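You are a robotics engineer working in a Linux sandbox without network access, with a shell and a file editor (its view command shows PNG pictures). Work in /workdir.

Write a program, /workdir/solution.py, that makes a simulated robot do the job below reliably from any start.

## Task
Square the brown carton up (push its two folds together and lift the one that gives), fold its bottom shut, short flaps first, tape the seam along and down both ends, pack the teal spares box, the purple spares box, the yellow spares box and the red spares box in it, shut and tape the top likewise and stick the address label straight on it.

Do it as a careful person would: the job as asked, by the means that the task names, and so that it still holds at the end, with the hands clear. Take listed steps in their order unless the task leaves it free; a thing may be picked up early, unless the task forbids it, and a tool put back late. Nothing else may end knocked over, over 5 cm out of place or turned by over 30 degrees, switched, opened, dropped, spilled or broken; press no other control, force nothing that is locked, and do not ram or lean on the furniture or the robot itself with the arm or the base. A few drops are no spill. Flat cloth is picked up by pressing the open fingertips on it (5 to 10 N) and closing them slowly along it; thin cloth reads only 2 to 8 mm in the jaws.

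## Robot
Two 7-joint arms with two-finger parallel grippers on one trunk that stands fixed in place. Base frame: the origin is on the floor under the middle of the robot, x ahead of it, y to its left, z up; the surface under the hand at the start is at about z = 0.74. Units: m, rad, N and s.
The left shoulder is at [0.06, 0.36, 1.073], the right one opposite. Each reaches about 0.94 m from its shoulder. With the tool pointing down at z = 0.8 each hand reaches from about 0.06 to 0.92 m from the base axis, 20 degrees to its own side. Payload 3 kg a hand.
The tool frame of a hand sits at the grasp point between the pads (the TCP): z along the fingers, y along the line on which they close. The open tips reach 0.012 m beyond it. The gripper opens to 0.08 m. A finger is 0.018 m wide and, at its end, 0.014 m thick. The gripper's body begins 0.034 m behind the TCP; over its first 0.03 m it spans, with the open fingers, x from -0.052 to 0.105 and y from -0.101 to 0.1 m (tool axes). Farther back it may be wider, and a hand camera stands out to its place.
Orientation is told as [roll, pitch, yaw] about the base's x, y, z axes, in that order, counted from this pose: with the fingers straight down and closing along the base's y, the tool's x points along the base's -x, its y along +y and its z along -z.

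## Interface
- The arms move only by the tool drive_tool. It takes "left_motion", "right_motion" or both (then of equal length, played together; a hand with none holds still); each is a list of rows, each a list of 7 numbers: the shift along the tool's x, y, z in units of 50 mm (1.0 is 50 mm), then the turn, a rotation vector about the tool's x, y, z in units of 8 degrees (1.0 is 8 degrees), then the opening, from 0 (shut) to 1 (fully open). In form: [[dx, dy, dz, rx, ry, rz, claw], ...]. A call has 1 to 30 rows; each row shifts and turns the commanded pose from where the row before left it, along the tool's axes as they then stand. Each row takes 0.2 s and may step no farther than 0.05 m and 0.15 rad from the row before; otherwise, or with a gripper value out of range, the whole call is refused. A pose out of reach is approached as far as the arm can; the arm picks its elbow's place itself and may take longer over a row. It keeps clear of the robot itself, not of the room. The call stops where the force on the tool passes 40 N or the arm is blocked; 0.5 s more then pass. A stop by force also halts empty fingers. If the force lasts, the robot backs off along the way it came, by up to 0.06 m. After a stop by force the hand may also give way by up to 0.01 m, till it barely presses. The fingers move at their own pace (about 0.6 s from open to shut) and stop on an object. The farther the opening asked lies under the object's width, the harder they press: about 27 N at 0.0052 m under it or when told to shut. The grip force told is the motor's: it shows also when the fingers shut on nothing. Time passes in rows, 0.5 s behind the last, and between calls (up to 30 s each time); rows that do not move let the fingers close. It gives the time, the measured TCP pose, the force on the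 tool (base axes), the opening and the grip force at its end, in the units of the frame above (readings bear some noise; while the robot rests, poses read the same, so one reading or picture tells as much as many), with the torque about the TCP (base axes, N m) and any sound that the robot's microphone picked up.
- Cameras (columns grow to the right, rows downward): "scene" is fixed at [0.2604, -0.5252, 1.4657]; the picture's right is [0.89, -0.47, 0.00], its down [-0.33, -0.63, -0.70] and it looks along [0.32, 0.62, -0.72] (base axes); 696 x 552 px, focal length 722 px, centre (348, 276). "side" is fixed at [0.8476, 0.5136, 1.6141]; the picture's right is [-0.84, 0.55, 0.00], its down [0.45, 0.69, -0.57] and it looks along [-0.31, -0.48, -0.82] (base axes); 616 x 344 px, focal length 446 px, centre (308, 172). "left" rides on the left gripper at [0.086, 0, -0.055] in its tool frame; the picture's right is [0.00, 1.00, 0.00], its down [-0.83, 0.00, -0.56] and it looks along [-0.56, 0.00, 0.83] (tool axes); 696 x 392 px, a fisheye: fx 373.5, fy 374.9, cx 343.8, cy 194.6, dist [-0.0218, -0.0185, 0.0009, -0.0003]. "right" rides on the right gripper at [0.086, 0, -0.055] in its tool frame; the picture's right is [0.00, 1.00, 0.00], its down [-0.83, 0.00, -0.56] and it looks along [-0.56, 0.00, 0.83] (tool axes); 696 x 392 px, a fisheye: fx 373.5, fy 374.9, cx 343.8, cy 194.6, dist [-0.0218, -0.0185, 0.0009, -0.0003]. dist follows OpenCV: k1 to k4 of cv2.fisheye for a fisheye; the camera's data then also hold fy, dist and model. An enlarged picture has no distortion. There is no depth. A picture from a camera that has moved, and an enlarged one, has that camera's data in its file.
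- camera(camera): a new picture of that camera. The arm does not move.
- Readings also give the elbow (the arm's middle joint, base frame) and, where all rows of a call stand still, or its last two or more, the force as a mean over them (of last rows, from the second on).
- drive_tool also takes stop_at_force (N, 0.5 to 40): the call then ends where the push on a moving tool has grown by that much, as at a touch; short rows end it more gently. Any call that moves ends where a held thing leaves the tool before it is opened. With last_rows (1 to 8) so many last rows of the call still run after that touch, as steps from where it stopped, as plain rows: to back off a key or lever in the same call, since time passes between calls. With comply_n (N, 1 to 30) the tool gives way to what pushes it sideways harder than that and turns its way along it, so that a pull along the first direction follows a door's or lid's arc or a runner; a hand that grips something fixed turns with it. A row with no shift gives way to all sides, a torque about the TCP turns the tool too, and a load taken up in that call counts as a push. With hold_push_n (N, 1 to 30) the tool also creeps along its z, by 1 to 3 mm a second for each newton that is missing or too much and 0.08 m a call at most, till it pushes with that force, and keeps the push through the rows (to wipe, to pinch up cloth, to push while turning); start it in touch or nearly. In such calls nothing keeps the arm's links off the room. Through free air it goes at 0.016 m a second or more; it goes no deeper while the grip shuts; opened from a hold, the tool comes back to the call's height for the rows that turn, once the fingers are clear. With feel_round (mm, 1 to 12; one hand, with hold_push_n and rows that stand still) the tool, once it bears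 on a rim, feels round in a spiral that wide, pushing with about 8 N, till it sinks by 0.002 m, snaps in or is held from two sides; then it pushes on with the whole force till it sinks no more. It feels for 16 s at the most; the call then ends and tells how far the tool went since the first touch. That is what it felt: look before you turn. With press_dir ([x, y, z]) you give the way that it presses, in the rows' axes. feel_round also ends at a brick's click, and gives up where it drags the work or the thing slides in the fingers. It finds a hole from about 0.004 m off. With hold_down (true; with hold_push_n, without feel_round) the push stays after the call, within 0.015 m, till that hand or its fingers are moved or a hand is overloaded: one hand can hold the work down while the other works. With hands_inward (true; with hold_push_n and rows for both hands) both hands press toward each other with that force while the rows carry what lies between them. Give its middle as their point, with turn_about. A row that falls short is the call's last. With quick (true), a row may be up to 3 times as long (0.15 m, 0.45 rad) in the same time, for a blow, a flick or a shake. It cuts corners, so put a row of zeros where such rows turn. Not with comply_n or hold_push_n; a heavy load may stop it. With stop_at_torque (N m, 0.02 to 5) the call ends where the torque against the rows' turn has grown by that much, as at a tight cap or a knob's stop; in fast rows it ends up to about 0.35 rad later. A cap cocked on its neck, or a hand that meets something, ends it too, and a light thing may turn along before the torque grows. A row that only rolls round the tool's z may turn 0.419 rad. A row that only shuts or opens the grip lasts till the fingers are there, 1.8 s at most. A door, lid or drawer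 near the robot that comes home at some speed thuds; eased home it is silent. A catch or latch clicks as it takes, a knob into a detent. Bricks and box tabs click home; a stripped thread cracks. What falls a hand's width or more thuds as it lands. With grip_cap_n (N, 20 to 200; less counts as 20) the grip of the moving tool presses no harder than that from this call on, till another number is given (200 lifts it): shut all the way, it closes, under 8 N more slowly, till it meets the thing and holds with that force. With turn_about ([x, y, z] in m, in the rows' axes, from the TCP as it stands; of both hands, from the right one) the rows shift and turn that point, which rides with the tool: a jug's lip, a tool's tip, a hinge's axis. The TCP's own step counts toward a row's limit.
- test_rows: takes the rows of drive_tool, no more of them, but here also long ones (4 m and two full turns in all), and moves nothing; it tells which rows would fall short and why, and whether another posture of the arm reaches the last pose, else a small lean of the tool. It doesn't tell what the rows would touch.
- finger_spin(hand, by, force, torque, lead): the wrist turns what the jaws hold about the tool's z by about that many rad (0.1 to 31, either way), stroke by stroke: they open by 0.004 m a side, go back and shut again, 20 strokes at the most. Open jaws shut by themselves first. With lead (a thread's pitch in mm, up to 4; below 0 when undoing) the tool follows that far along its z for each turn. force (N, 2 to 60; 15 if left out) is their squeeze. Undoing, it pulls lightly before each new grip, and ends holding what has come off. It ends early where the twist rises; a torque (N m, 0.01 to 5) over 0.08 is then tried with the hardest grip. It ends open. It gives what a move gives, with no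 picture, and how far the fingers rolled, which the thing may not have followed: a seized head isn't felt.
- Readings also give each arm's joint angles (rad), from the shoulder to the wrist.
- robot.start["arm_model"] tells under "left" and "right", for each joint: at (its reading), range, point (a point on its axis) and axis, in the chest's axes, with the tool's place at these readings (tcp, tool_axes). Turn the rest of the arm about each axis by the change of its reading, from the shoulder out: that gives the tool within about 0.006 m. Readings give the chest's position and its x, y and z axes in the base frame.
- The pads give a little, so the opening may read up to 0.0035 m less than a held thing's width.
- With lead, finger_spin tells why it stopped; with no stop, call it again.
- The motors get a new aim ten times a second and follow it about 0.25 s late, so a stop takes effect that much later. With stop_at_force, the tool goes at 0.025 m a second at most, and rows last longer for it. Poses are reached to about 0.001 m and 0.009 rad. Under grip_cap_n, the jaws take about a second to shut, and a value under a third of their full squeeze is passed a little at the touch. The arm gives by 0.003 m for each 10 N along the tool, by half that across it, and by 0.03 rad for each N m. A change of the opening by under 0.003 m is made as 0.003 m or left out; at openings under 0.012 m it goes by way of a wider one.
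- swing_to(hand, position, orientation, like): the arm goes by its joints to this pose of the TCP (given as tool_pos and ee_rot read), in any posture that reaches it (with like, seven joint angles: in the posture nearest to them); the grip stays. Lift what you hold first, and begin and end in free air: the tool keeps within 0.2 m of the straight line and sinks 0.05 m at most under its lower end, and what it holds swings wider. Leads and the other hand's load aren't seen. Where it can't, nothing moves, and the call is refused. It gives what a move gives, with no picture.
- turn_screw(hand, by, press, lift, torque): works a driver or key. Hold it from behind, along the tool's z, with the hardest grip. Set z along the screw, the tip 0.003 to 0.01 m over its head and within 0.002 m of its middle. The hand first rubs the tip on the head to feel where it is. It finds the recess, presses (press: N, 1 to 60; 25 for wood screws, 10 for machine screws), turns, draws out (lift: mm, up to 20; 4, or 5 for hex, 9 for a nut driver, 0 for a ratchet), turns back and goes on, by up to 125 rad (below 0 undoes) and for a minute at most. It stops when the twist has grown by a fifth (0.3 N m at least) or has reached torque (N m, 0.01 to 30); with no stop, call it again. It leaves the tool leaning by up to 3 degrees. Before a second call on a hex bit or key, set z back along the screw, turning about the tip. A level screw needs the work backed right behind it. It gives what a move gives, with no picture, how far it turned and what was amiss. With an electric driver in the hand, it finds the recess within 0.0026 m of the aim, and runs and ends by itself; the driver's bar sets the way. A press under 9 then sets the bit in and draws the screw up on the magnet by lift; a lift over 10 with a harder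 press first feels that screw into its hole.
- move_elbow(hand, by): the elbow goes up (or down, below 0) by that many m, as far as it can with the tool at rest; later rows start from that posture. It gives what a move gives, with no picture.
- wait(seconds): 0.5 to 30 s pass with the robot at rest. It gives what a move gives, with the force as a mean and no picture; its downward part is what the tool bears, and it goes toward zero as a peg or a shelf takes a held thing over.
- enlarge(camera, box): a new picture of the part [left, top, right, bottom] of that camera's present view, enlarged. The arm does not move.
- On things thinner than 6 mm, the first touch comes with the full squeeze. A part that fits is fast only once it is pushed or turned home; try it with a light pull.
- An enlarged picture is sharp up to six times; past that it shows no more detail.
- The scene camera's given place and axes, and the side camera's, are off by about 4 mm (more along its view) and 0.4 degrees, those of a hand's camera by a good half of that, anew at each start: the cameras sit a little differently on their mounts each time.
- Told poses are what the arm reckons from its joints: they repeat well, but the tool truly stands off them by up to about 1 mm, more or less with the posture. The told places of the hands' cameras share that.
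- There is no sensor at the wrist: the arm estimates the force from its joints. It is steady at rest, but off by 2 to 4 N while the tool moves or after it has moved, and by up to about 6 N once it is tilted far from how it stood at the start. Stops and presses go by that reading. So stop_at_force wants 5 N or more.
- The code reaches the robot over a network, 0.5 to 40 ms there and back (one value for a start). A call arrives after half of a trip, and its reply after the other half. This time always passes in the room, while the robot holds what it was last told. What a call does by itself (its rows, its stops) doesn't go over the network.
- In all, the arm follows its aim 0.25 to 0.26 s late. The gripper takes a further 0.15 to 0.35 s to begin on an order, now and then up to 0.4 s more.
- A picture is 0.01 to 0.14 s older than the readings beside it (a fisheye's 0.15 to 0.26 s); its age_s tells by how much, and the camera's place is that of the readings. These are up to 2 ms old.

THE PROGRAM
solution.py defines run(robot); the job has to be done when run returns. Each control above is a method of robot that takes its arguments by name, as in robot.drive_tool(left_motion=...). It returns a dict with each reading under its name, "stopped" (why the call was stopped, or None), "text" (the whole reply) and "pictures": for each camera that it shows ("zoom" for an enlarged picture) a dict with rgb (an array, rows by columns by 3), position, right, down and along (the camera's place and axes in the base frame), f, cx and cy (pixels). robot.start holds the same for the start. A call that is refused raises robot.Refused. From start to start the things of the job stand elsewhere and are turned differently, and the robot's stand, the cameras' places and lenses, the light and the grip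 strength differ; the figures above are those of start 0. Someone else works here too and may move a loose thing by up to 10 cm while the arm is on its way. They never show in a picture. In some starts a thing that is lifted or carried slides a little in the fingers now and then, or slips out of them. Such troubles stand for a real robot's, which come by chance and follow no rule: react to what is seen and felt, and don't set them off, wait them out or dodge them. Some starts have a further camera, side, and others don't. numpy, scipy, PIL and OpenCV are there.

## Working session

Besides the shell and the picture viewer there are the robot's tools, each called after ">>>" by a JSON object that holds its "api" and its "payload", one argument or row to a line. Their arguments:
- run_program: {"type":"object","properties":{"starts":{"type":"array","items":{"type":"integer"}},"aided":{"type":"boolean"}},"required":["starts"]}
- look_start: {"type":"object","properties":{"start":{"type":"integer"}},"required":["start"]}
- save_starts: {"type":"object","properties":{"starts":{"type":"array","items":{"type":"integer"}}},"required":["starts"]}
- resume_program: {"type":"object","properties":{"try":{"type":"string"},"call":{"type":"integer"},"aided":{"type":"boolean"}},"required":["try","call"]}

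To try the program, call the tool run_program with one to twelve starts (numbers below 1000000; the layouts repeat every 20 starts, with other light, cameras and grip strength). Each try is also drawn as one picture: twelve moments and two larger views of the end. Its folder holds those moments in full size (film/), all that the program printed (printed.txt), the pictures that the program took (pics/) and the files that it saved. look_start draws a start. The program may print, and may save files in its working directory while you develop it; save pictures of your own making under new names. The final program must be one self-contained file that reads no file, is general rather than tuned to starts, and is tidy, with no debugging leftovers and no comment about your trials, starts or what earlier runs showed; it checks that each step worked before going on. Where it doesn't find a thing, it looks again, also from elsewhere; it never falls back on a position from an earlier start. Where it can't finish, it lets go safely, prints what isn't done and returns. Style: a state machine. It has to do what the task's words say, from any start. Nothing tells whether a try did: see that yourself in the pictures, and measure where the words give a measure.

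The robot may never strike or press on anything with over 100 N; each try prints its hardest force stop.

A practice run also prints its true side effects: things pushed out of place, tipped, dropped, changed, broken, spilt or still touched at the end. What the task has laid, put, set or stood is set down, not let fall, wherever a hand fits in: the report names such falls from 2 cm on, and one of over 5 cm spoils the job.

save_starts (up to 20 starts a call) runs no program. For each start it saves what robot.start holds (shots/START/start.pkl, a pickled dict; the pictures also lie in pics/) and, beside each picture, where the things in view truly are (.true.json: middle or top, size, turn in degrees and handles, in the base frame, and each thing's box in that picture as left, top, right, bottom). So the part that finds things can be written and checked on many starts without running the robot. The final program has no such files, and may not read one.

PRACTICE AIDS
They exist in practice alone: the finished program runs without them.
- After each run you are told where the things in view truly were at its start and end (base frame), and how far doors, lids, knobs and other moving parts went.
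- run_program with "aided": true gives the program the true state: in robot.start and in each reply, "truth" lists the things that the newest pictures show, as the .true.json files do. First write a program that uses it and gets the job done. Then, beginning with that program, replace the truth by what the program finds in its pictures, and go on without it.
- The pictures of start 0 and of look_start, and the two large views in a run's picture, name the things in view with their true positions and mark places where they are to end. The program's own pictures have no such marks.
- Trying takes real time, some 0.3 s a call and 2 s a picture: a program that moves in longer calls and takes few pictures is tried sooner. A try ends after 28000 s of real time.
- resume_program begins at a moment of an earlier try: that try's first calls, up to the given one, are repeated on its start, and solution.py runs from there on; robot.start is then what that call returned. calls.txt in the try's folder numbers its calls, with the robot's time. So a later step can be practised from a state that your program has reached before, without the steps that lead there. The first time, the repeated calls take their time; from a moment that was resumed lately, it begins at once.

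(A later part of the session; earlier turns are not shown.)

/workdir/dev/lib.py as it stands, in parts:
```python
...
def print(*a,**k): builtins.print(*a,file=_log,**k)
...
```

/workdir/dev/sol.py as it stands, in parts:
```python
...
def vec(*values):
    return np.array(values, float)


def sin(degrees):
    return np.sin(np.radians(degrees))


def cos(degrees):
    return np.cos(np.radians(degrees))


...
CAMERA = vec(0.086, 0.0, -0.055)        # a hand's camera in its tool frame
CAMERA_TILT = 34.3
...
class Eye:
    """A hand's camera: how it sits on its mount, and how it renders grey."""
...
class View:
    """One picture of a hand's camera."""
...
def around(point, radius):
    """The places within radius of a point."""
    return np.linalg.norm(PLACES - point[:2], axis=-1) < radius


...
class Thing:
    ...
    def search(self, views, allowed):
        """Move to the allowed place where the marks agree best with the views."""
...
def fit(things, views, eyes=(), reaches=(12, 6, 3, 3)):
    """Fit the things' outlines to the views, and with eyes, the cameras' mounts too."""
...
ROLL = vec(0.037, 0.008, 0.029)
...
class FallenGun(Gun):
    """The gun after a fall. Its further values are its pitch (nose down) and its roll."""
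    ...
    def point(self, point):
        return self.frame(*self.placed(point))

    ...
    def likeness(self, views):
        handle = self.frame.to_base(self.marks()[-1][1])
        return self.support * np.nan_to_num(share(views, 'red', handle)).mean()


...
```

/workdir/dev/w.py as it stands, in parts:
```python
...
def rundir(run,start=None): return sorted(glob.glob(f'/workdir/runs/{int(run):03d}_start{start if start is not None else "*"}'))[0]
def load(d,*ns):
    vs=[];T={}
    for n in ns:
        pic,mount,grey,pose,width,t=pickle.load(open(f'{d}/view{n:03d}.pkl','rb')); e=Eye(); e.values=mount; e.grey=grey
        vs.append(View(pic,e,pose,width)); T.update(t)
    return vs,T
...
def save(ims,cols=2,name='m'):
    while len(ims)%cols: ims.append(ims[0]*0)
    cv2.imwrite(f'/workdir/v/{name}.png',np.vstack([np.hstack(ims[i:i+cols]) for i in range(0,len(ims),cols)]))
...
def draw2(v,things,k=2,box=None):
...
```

```bash
cd /workdir; python3 -c "
import cv2,numpy as np
p='runs/124_start92/pics/'
a=[cv2.imread(p+f) for f in ('176_left.png','177_right.png','180_left.png','181_right.png','183_right.png','185_right.png')]
cv2.imwrite('v/m.png',np.vstack([np.hstack(a[i:i+2]) for i in (0,2,4)]))"; cat src/p2_vision.py | sed -n 1,301p
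```

```text
# -------------------------------------------------------------------- vision

CAMERA = vec(0.086, 0.0, -0.055)        # a hand's camera in its tool frame
CAMERA_TILT = 34.3

COLOURS = {                             # hue, its tolerance, least and most saturation
    'brown': (-58, 13, 0.20, 0.70),
    'orange': (-60, 12, 0.47, 9.0),
    'yellow': (-79, 9, 0.30, 9.0),
    'red': (-5, 20, 0.20, 9.0),
    'teal': (178, 25, 0.12, 9.0),
    'purple': (64, 22, 0.18, 9.0),
}

FOUND = 0.55                            # the share of an outline that has to be seen
SURE = 0.75                             # the share that spares a search

CELL = 0.004                            # the grid on which things are searched
GRID = np.stack(np.meshgrid(np.arange(0.05, 1.15, CELL), np.arange(-0.85, 0.85, CELL),
                            indexing='ij'), -1)
BORDER = 56                             # cells round the grid that hold no thing's middle
PLACES = GRID[BORDER:-BORDER, BORDER:-BORDER]


def viewpoint(target, distance, yaw, tilt):
    """The goal from which the camera faces yaw and sees target, tilt off vertical."""
    R = rz(yaw) @ ry(CAMERA_TILT - 5 - tilt) @ DOWN
    sight = rz(yaw) @ vec(sin(tilt), 0, -cos(tilt))
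    return Goal(target - distance * sight - R @ CAMERA, R, 1.0)


def sample(image, uv):
    maps = uv.reshape(len(uv), -1, 2).astype(np.float32)
    found = cv2.remap(image, maps, None, cv2.INTER_LINEAR, borderValue=0)
    return found.reshape(uv.shape[:-1] + image.shape[2:])


def level(outline, z):
    return np.c_[outline, np.full(len(outline), z)]


def prism(outline, low, high):
    """The faces of an upright prism, each with four corners."""
    below, above = level(outline, low), level(outline, high)
    sides = np.stack([below, np.roll(below, 1, 0), np.roll(above, 1, 0), above], 1)
    top = [above[[k, k + 1, -k - 2, -k - 1]] for k in range(len(above) // 2 - 1)]
    return np.concatenate([sides, top])


def rectangle(x0, x1, y0, y1):
    return np.array([[x0, y0], [x1, y0], [x1, y1], [x0, y1]])


def circle(centre, radius, count=24):
    angles = np.linspace(0, 360, count, endpoint=False)
    return centre[:2] + radius * np.c_[cos(angles), sin(angles)]


class Eye:
    """A hand's camera: how it sits on its mount, and how it renders grey."""

    spread = vec(0.0025, 0.0025, 0.003, 0.25, 0.25, 0.25)

    def __init__(self):
        self.values = np.zeros(6)
        self.prior = np.zeros(6)
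        self.grey = None


class View:
    """One picture of a hand's camera."""

    def __init__(self, picture, eye, pose, width):
        self.picture, self.eye = picture, eye
        self.rgb = picture['rgb'].astype(np.float32)
        self.axes = np.array([picture[k] for k in ('right', 'down', 'along')]).T
        self.open = np.zeros(self.rgb.shape[:2], np.float32)
        self.open[3:-3, 3:-3] = 1
        for s in (1, -1):
            finger = prism(rectangle(-0.012, 0.011, s * (width / 2 - 0.003),
                                     s * (width / 2 + 0.028)), -0.034, TIP + 0.002)
            finger[..., 1] -= s * 0.01 * (abs(finger[..., 1]) > width / 2) * (finger[..., 2] > 0)
            self.open *= 1 - self.cover(finger @ pose[1].T + pose[0])
        shades = np.log(cv2.GaussianBlur(self.rgb, (0, 0), 0.8) + 6)
        if eye.grey is None:
            eye.grey = self.table_shade(shades)
        red, green, blue = np.moveaxis(shades - eye.grey, -1, 0)
        self.hue = np.degrees(np.arctan2(blue - green, red - green))
        self.saturation = np.hypot(blue - green, red - green)
        self.light = np.minimum(np.minimum(red, green), blue)
        self.masks = {}

    def table_shade(self, shades):
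        uv = self.project(level(GRID[90:180:2, 90:340:2].reshape(-1, 2), TABLE))
        found = sample(shades, uv[sample(self.open, uv) > 0.99])
        tint = np.ptp(found, axis=1)
        return np.median(found[tint < np.percentile(tint, 25) + 0.08], axis=0)

    def project(self, points):
        pic, mount = self.picture, self.eye.values
        q = (points - pic['position']) @ self.axes - mount[:3]
        q = q - np.cross(np.radians(mount[3:]), q)
        radius = np.maximum(np.hypot(q[..., 0], q[..., 1]), 1e-9)
        angle = np.minimum(np.arctan2(radius, q[..., 2]), 1.4)
        angle = angle * np.polyval([*pic['dist'][::-1], 1], angle ** 2)
        scale = (angle / radius)[..., None] * (pic['f'], pic['fy'])
        return q[..., :2] * scale + (pic['cx'], pic['cy'])

    def cover(self, faces):
        """Where in the picture these faces lie."""
        steps = np.linspace(0, 1, 6, endpoint=False)[:, None]
        rims = faces[:, :, None] + steps * (np.roll(faces, -1, 1) - faces)[:, :, None]
        covered = np.zeros(self.rgb.shape[:2], np.uint8)
        for rim in self.project(rims.reshape(len(faces), -1, 3)):
            cv2.fillPoly(covered, [np.round(rim * 16).astype(np.int32)], 1, shift=4)
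        return covered.astype(np.float32)

    def mask(self, colour):
        """How much each pixel has this colour: 1 or more where it has."""
        if colour not in self.masks:
            if colour == 'white':
                mask = self.light / 0.3
            elif colour == 'dim':
                mask = 1 - self.light / 0.3
            elif colour == 'dark':
                mask = np.clip(-self.light / 0.35, 0, 1) * (self.saturation < 0.2)
            else:
                hue, tolerance, least, most = COLOURS[colour]
                mask = ((abs(wrap(self.hue - hue)) < tolerance)
                        & (self.saturation > least) & (self.saturation < most))
            self.masks[colour] = mask.astype(np.float32)
        return self.masks[colour]


def around(point, radius):
    """The places within radius of a point."""
    return np.linalg.norm(PLACES - point[:2], axis=-1) < radius


def share(views, colour, points):
    """For each point, the share of the views showing it that show this colour there."""
    hits, seen = 0.0, 0.0
    for view in views:
        uv = view.project(points)
        shown = sample(view.open, uv)
        hits = hits + shown * np.clip(sample(view.mask(colour), uv), 0, 1)
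        seen = seen + shown
    return np.where(seen > 0.5, hits / np.maximum(seen, 0.5), np.nan)


class Thing:
    """A solid on the table. Its values are x, y, yaw and those that shape it."""

    yaws = np.arange(-90, 90, 5)
    shape = ()                          # (usual value, spread) of the further values

    def __init__(self, x=0.0, y=0.0, yaw=0.0):
        self.values = vec(x, y, yaw, *[usual for usual, _ in self.shape])
        self.prior = self.values.copy()
        self.spread = vec(0.02, 0.02, 10, *[spread for _, spread in self.shape])
        self.support = 0.0              # the share of its outline that was found
        self.base = TABLE               # the height of what it stands on
        self.dropped = False
        self.failed_grasps = []

    @property
    def frame(self):
        return Frame(*self.values[:3], self.base)

    def parts(self):
        """[(colour, faces)] in its own frame."""
        raise NotImplementedError

    def marks(self):
        """[(colour, points)]: where it shows which colour, to search by."""
        raise NotImplementedError

    def search(self, views, allowed):
        """Move to the allowed place where the marks agree best with the views."""
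        maps, marks = {}, []
        for colour, points in self.marks():
            for point in points:
                key = colour, round(point[2] / 0.005) * 0.005
                if key not in maps:
                    plane = np.dstack([GRID, np.full(GRID.shape[:2], self.base + key[1])])
                    maps[key] = np.nan_to_num(share(views, colour, plane), nan=0.4)
                marks.append((maps[key], point))
        rows, columns = PLACES.shape[:2]
        self.values[3:] = self.prior[3:]
        best = -1.0
        for yaw in self.yaws:
            total = np.zeros((rows, columns), np.float32)
            for found, point in marks:
                i, j = np.round(rz(yaw) @ point / CELL).astype(int)[:2] + BORDER
                total += found[i:i + rows, j:j + columns]
            total = cv2.blur(total, (3, 3)) * allowed / len(marks)
            cell = np.unravel_index(total.argmax(), total.shape)
            if total[cell] > best:
                best = total[cell]
                self.values[:3] = self.prior[:3] = *PLACES[cell], yaw


def agreement(thing, views):
    """In pixels, how far the thing's silhouette covers its colour and nothing else."""
    return sum(np.vdot(view.cover(thing.frame.to_base(faces)) * view.open,
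                       np.minimum(view.mask(colour), 1) - 0.5)
               for view in views for colour, faces in thing.parts())


def try_values(thing, views, which, choices, margin=0.0):
    """Give some of a thing's values the choice that agrees clearly better with the views."""
    best, best_score = thing.values[which].copy(), agreement(thing, views) + margin
    for choice in choices:
        thing.values[which] = choice
        score = agreement(thing, views)
        if score > best_score:
            best, best_score = choice, score
            thing.prior[which] = choice
    thing.values[which] = best


class Outline:
    """Points of one part's outline, matched to the edges that a view shows."""

    def __init__(self, thing, part, view, reach):
        self.thing, self.part, self.view = thing, part, view
        colour, faces = thing.parts()[part]
        faces = thing.frame.to_base(faces)
        corners = faces.shape[1]
        ends = view.project(faces)
        counts = (np.linalg.norm(np.roll(ends, -1, 1) - ends, axis=-1) // 6 + 1).astype(int)
        self.first = np.repeat(np.arange(counts.size), counts.ravel())
        self.second = self.first // corners * corners + (self.first + 1) % corners
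        self.along = np.concatenate([(np.arange(n) + 0.5) / n for n in counts.ravel()])[:, None]
        uv = self.pixels()
        run = self.pixels(0.01) - uv
        normal = run[:, ::-1] * (1, -1) / (np.linalg.norm(run, axis=1, keepdims=True) + 1e-9)
        covered = view.cover(faces)
        ahead, behind = (sample(covered, uv + 2.5 * s * normal) for s in (1, -1))
        self.normal = normal * np.sign(behind - ahead)[:, None]
        lines = uv[:, None] + np.arange(-reach - 3, reach + 4)[:, None] * self.normal[:, None]
        shown = (abs(behind - ahead) > 0.9) & (sample(view.open, lines).min(axis=1) > 0.99)
        self.shown = int(shown.sum())
        profile = sample(view.mask(colour), lines)
        n = 2 * reach + 1
        fall = sum(profile[:, k:k + n] - profile[:, k + 4:k + 4 + n] for k in range(3)) / 3
        offsets = np.arange(-reach, reach + 1)
        nearness = np.minimum(fall, 1) + 0.1 * fall - 0.25 * abs(offsets) / (reach + 3)
        self.edge = uv + offsets[nearness.argmax(axis=1), None] * self.normal
        for _ in range(2):
            self.edge = self.edge + self.halfway(self.edge)[:, None] * self.normal
        keep = shown & (fall.max(axis=1) > 0.5)
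        for name in ('first', 'second', 'along', 'normal', 'edge'):
            setattr(self, name, getattr(self, name)[keep])

    def halfway(self, uv):
        """How far out from uv the colour is halfway between inside and outside."""
        line = uv[:, None] + np.linspace(-2.5, 2.5, 11)[:, None] * self.normal[:, None]
        shades = sample(self.view.rgb, line)
        shades = shades - shades[:, -1:]
        inside = shades[:, :1]
        amount = (shades * inside).sum(-1) / ((inside ** 2).sum(-1) + 1e-3)
        return 5.5 * np.clip(amount, 0, 1).mean(axis=1) - 2.75

    def pixels(self, further=0.0):
        corners = self.thing.frame.to_base(self.thing.parts()[self.part][1]).reshape(-1, 3)
        a, b = corners[self.first], corners[self.second]
        return self.view.project(a + (self.along + further) * (b - a))

    def errors(self):
        return ((self.pixels() - self.edge) * self.normal).sum(axis=1)


def fit(things, views, eyes=(), reaches=(12, 6, 3, 3)):
    """Fit the things' outlines to the views, and with eyes, the cameras' mounts too."""
    unknowns = [(owner, k) for owner in (*things, *eyes) for k in range(len(owner.values))]
    for reach in reaches:
        outlines = [Outline(thing, part, view, reach) for thing in things
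                    for part in range(len(thing.parts())) for view in views]
        matched = [outline for outline in outlines if len(outline.edge)]
        for _ in range(2 if matched else 0):
            errors = [outline.errors() for outline in matched]
            slopes = []
            for owner, k in unknowns:
                owner.values[k] += 0.01 * owner.spread[k]
                slopes.append(np.concatenate([
                    o.errors() - e if owner in (o.thing, o.view.eye) else 0 * e
                    for o, e in zip(matched, errors)]) / 0.01)
                owner.values[k] -= 0.01 * owner.spread[k]
            slopes, errors = np.array(slopes), np.concatenate(errors)
            weights = 0.3 / (1 + (errors / (0.35 * reach)) ** 2)
            pull = vec(*[(o.prior[k] - o.values[k]) / o.spread[k] for o, k in unknowns])
            steps = np.linalg.solve((slopes * weights) @ slopes.T + np.eye(len(unknowns)),
                                    pull - slopes @ (weights * errors))
            for (owner, k), step in zip(unknowns, steps):
                owner.values[k] += step * owner.spread[k]
    for thing in things:
        own = [outline for outline in outlines if outline.thing is thing]
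        thing.support = sum(len(o.edge) for o in own) / max(sum(o.shown for o in own), 20)
```

View /workdir/v/m.png

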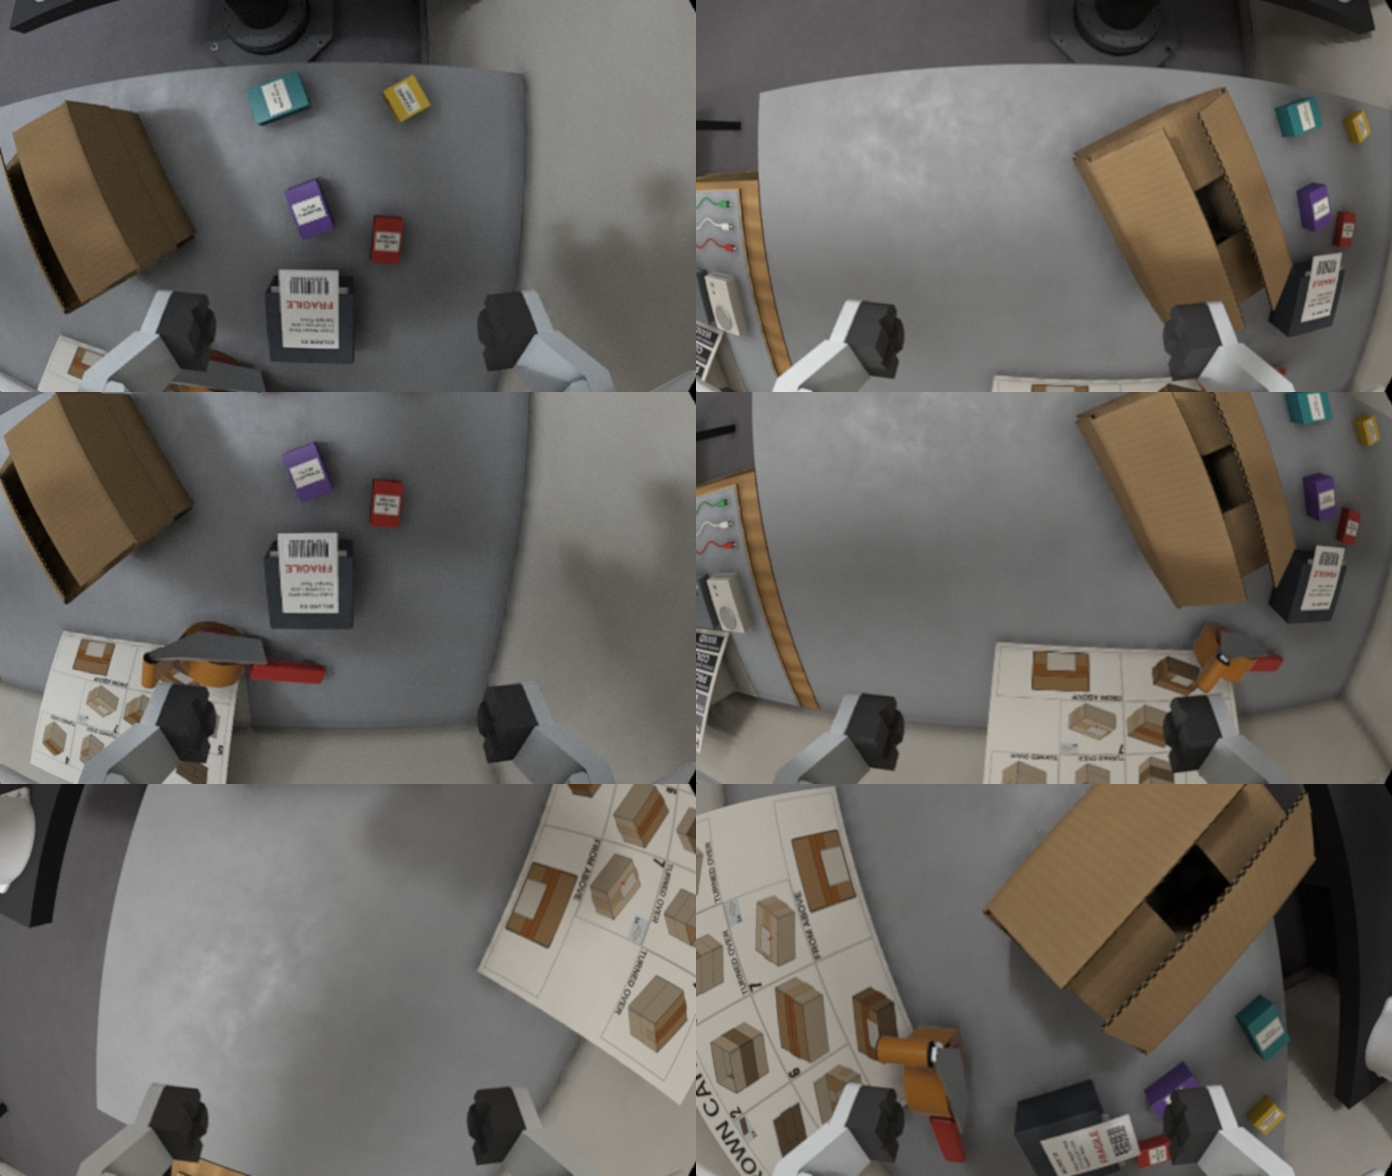

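```bash
cd /workdir; for d in runs/09[4-9]_* runs/1[012]*_*; do [ -f $d/printed.txt ] || continue; n=$(grep -c "^tape: stopped.*held thing left" $d/printed.txt); [ $n -gt 0 ] && echo "$d $n $(grep '^tape: stopped.*held thing left' $d/printed.txt | sed -E 's/.*row ([0-9]+).*/\1/' | tr '\n' ' ') | $(grep 'Not done' $d/printed.txt | cut -c1-50) | $(grep -h -m2 TRUE $d/log.txt 2>/dev/null | cut -c11-50 | tr '\n' ' ')"; done; echo; ls -d runs/09[4-9]_* runs/1[012]*_* | sed -E 's/.*\/([0-9]+)_.*/\1/' | uniq -c | tr '\n' ' '; echo; grep -H "Not done" runs/{106,110,116,117,118,124}_*/printed.txt | cut -c1-120
```

```text
runs/096_start47 3 7 22 12  | Not done: tape its bottom, pack the boxes, fold it | 
runs/096_start50 1 7  |  | 
runs/096_start58 1 16  | Not done: tape its top, stick the label on | 
runs/106_start36 1 23  |  |  [[0.524, -0.374, 0.769], -35.0, 0, [[0.  [[0.579, -0.425, 0.769], -71.0, 0, [[0. 
runs/110_start68 1 12  |  | 
runs/111_start69 1 9  | Not done: pack the boxes, fold its top shut, tape  |  [[0.554, -0.449, 0.769], 15.0, 0, [[0.4  [[0.565, -0.452, 0.769], 0.0, 0, [[0.47 
runs/113_start69 1 12  |  |  [[0.548, -0.446, 0.769], 23.0, 0, [[0.4  [[0.55, -0.456, 0.769], 22.0, 0, [[0.46 
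runs/116_start70 1 7  |  |  [[0.636, -0.457, 0.769], -14.0, 0, [[0.  [[0.618, -0.468, 0.769], -1.0, 0, [[0.5 
runs/116_start72 2 14 6  |  |  [[0.531, -0.479, 0.769], 4.0, 0, [[0.43  [[0.557, -0.438, 0.769], 11.0, 0, [[0.4 
runs/123_start75 1 10  | Not done: tape its bottom, pack the boxes, fold it |  [[0.831, -0.276, 0.767], -95.0, 176, [[  [[0.664, -0.424, 0.767], -95.0, 176, [[ 
runs/124_start91 1 23  |  | 
runs/124_start92 1 7  | Not done: tape its bottom, pack the boxes, fold it | 
runs/124_start94 1 9  |  | 
runs/124_start97 1 10  |  | 

      1 094       1 095      10 096       1 097       1 098       1 099       1 100       1 101       1 102       1 103       1 104       1 105       6 106       1 107       1 108       1 109      10 110       4 111       1 112       1 113       1 114       1 115      10 116      10 117       2 118       1 119       1 120       1 121       1 122       1 123      12 124 
runs/106_start47/printed.txt:Not done: stick the label on
runs/118_start86/printed.txt:Not done: tape its top, stick the label on
runs/124_start92/printed.txt:Not done: tape its bottom, pack the boxes, fold its top shut, tape its top, stick the label
```

```bash
cd /workdir; sed -n 261,300p src/p4_poses.py; sed -n 160,186p src/p3_things.py; grep -h "place" runs/116_start7*/log.txt | cut -c1-200; ls runs/116_start72/*.pkl | grep ck | tr '\n' ' ' | sed 's/runs\/116_start72\///g'; grep -n "^\[" runs/116_start72/log.txt | head -14 | tr '\n' ' '; cat runs/124_start92/pics/180_left.json | head -c 900
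```

```text
def within_reach(box):
    return 0.43 < box.values[0] < 0.78 and box.values[1] > 0


def arm_points(goals, hand='left'):
    """Points on a hand and on the underside of its wrist at each of these goals."""
    clouds = [hand_points(goals)]
    for goal in goals:
        joint, axis = backed(goal, 0.21).p, goal.R[:, 2]
        inward = vec(0.2, SIDE[hand] * 0.33, 1.3) - joint
        inward -= (inward @ axis) * axis
        for distance in (0.02, 0.09, 0.16):
            clouds.append(joint + distance * inward / np.linalg.norm(inward) + ARM_UNDERSIDE)
    return np.concatenate(clouds)


def best_grasp(box, packing, obstacles, least=0.004):
    """The grasp that keeps best clear of the obstacles, or None."""
    best, best_score = None, -np.inf
    for goal in box_grasps(box, packing):
        if any(apart(goal, failed) < 0.015 for failed in box.failed_grasps):
            continue
        points = arm_points([backed(goal, distance) for distance in (0, 0.03, 0.07, 0.13)])
        lifted = body_points(box) + UP * 0.005 - 0.045 * goal.R[:, 2]
        room = min(clearance(points, obstacles), clearance(lifted, obstacles) + 0.004)
        height = points[:, 2].min() - TABLE
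        score = (min(room, height + 0.006, 0.015) - 0.004 * np.hypot(*goal.R[:2, 2])
                 - 0.1 * np.linalg.norm((goal.p - box.frame())[:2])
                 - 0.00002 * abs(twist('left', goal) + 60)
                 - 0.3 * strain('left', backed(goal, 0.09)))
        if room > least and height > 0.004 and score > best_score:
            best, best_score = goal, score
    return best


Move = namedtuple('Move', 'box moved drag')     # drag: the fingertips' way, or None to lift it


class Room:
        return [('white', level(rectangle(-x, x, -y, y), FEEDER_HEIGHT)[None])]

    def marks(self):
        feeder = [*product((-0.01, 0.02, 0.05, 0.075), (-0.048, 0.048)),
                  *product([0.072], (-0.025, 0, 0.025))]
        return [('white', rim(0.051, 0.033, FEEDER_HEIGHT)),
                ('dark', level(np.array(feeder), FEEDER_HEIGHT))]


class Gun(Thing):
    """The tape gun on its side; x points from its handle to its roller."""

    yaws = np.arange(-180, 180, 5)
    blocks = [(-0.153, -0.02, -0.028, -0.006, 0.046), (-0.017, 0.091, -0.022, 0.038, 0.058),
              (0.007, 0.067, -0.046, 0.062, 0.058), (0.09, 0.154, -0.063, 0.0, 0.058)]

    def parts(self):
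        y = HANDLE[1]
        return [('orange', prism(circle(ROLL, 0.054), 0.007, 0.0555)),
                ('red', level(circle(ROLL, 0.038), 0.0555)[None]),
                ('red', prism(rectangle(-0.1515, -0.022, y - 0.01, y + 0.01), 0.013, 0.045))]

    def marks(self):
        handle = np.c_[np.linspace(-0.145, -0.035, 8), np.full(8, HANDLE[1])]
        return [('orange', level(circle(ROLL, 0.046, 10), 0.055)),
                ('red', level(circle(ROLL, 0.028, 6), 0.055)), ('red', level(handle, 0.04))]

     place [0.535 -0.09] [-1.4 2.6 -1.2 -0.4 0.5 -0.3] [1.9 0.2 -4.8 0.0 -0.1 0.0] Leaflet[0.831 -0.166] [-5.4] s0.98
     place [0.535 -0.09] [0.8 0.1 1.2 0.2 0.2 -0.1] [1.5 1.8 -1.0 0.2 0.1 -0.3] Leaflet[0.819 -0.064] [-4.8] s0.97
     place [0.535 -0.09] [-1.0 -1.8 -5.1 -0.5 0.1 0.3] [2.1 2.6 -1.8 -0.2 0.1 -0.0] Leaflet[0.832 -0.135] [0.0] s1.00
     place [0.535 -0.09] [-0.5 -0.9 0.9 -0.3 0.3 0.0] [-0.1 0.1 -2.9 0.0 -0.2 -0.1] Leaflet[0.83 -0.136] [0.2] s1.00
     place [0.535 -0.09] [0.8 -1.4 -2.4 0.0 0.0 0.1] [4.7 1.0 3.6 -0.3 -0.0 0.0] Leaflet[0.839 -0.17] [-13.8] s0.96
     place [0.535 -0.09] [0.6 -0.7 -2.6 -0.3 0.3 -0.0] [1.7 2.0 8.6 0.1 -0.1 -0.1] Leaflet[0.878 -0.16] [-0.1] s1.00
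     place [0.535 -0.09] [-0.6 -1.9 1.3 -0.4 -0.0 0.1] [-0.8 -0.3 2.7 -0.2 -0.3 0.0] Leaflet[0.821 0.029] [3.3] s0.98
     place [0.535 -0.09] [-0.3 -1.3 1.4 0.1 0.1 0.2] [0.5 -0.5 2.2 -0.0 0.1 0.3] Leaflet[0.821 -0.059] [-4.6] s0.97
     place [0.535 -0.09] [-0.8 1.3 0.1 0.1 0.6 0.0] [2.0 0.1 2.6 -0.2 -0.0 -0.0] Leaflet[0.862 -0.143] [0.7] s1.00
     place [0.535 -0.09] [-1.0 0.3 -0.4 -0.1 0.2 -0.1] [-0.6 -0.4 -8.8 -0.3 0.1 0.0] Leaflet[0.881 -0.135] [0.0] s1.00
ck000.pkl ck016.pkl ck029.pkl ck037.pkl ck056.pkl ck072.pkl ck077.pkl ck089.pkl ck104.pkl ck117.pkl ck178.pkl ck188.pkl ck204.pkl ck222.pkl ck227.pkl ck245.pkl ck250.pkl ck262.pkl ck291.pkl ck321.pkl ck350.pkl ck380.pkl ck388.pkl ck403.pkl ck416.pkl ck437.pkl ck462.pkl ck477.pkl ck498.pkl ck513.pkl ck546.pkl ck607.pkl ck619.pkl ck649.pkl 1:[0|0s] survey 4:[16|26s] clear 5:[29|48s] clear 6:[37|57s] square 9:[56|145s] stand_up 11:[72|183s] stand_up 13:[77|193s] spread 17:[89|213s] fold_short 21:[104|262s] fold_long 25:[117|304s] tape 40:[178|427s] check_tape 43:[188|439s] lay_down 45:[204|476s] lay_down 47:[222|516s] lay_down {"position": [0.4863, 0.2597, 1.2692], "right": [0.0027, 1.0, 0.0063], "down": [0.9065, -0.0051, 0.4223], "along": [0.4223, 0.0046, -0.9065], "f": 373.5, "cx": 343.8, "cy": 194.6, "fy": 374.9, "dist": [-0.0218, -0.0185, 0.0009, -0.0003], "model": "fisheye", "age_s": 0.19}
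```

```bash
cd /workdir/dev; cat > x3.py <<'E'
from w import *
import json
d=rundir(124,92)
def V(n,eye):
    f=glob.glob(f'{d}/pics/{n:03d}_*.json')[0]
    j={k:np.array(v) if isinstance(v,list) else v for k,v in json.load(open(f)).items()}; j['rgb']=cv2.imread(f[:-4]+'png')[...,::-1].copy()
    A=np.array([j['right'],j['down'],j['along']]).T; c,s=cos(CAMERA_TILT),sin(CAMERA_TILT)
    R=A@np.array([[0,1,0],[-c,0,-s],[-s,0,c]]); return View(j,eye,(j['position']-R@CAMERA,R),.08)
eL,eR=Eye(),Eye(); V(2,eL); V(3,eR)
vs=[V(176,eL),V(180,eL)]
gs=[FallenGun(*s) for s in FallenGun.stances]
t=time.time()
for g in gs: g.search(vs,around(vec(.75,.02),.3))
fit(gs,vs,reaches=(12,6)); print(time.time()-t)
for g in gs: print(g.values.round(3),round(g.support,2),round(g.likeness(vs),2))
vs+=[V(185,eR)]
fit(gs,vs,reaches=(12,6,3)); g=max(gs,key=lambda g:g.likeness(vs)); print(g.values,g.likeness(vs),g.point(ROLL))
pickle.dump(g,open('/tmp/g92.pkl','wb'))
save([draw2(v,[g],1.0) for v in vs[1:]])
E
python3 x3.py
```

```text
3.6681113243103027
[  0.876   0.06  -94.352 -13.476 -19.416] 0.62 0.62
[  0.902   0.042 -65.      0.    180.   ] 0.0 0.0
[   0.836    0.073 -100.561  -16.328  -55.77 ] 0.82 0.82
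[  0.908   0.049 -90.106  -4.035  72.731] 0.5 0.44
[  0.887   0.095 -75.077   8.868  15.377] 0.6 0.6
[  0.828   0.075 -80.655  14.092 188.678] 0.51 0.51
[  0.859   0.112 -65.393  22.043  54.708] 0.66 0.66
[  0.801   0.109 -58.195  29.946 -88.767] 0.34 0.34
[  0.781   0.153 -21.693  47.327 -19.413] 0.08 0.08
[  0.806   0.133 -21.28   54.153 165.753] 0.08 0.07
[  0.811   0.196 -32.648  46.32   71.502] 0.26 0.26
[  0.813   0.187  -3.758  50.184 -90.252] 0.18 0.18
[   0.8392    0.0748 -104.494   -22.0402  -47.8186] 0.65273315 [0.8579 0.0398 0.8104]
```

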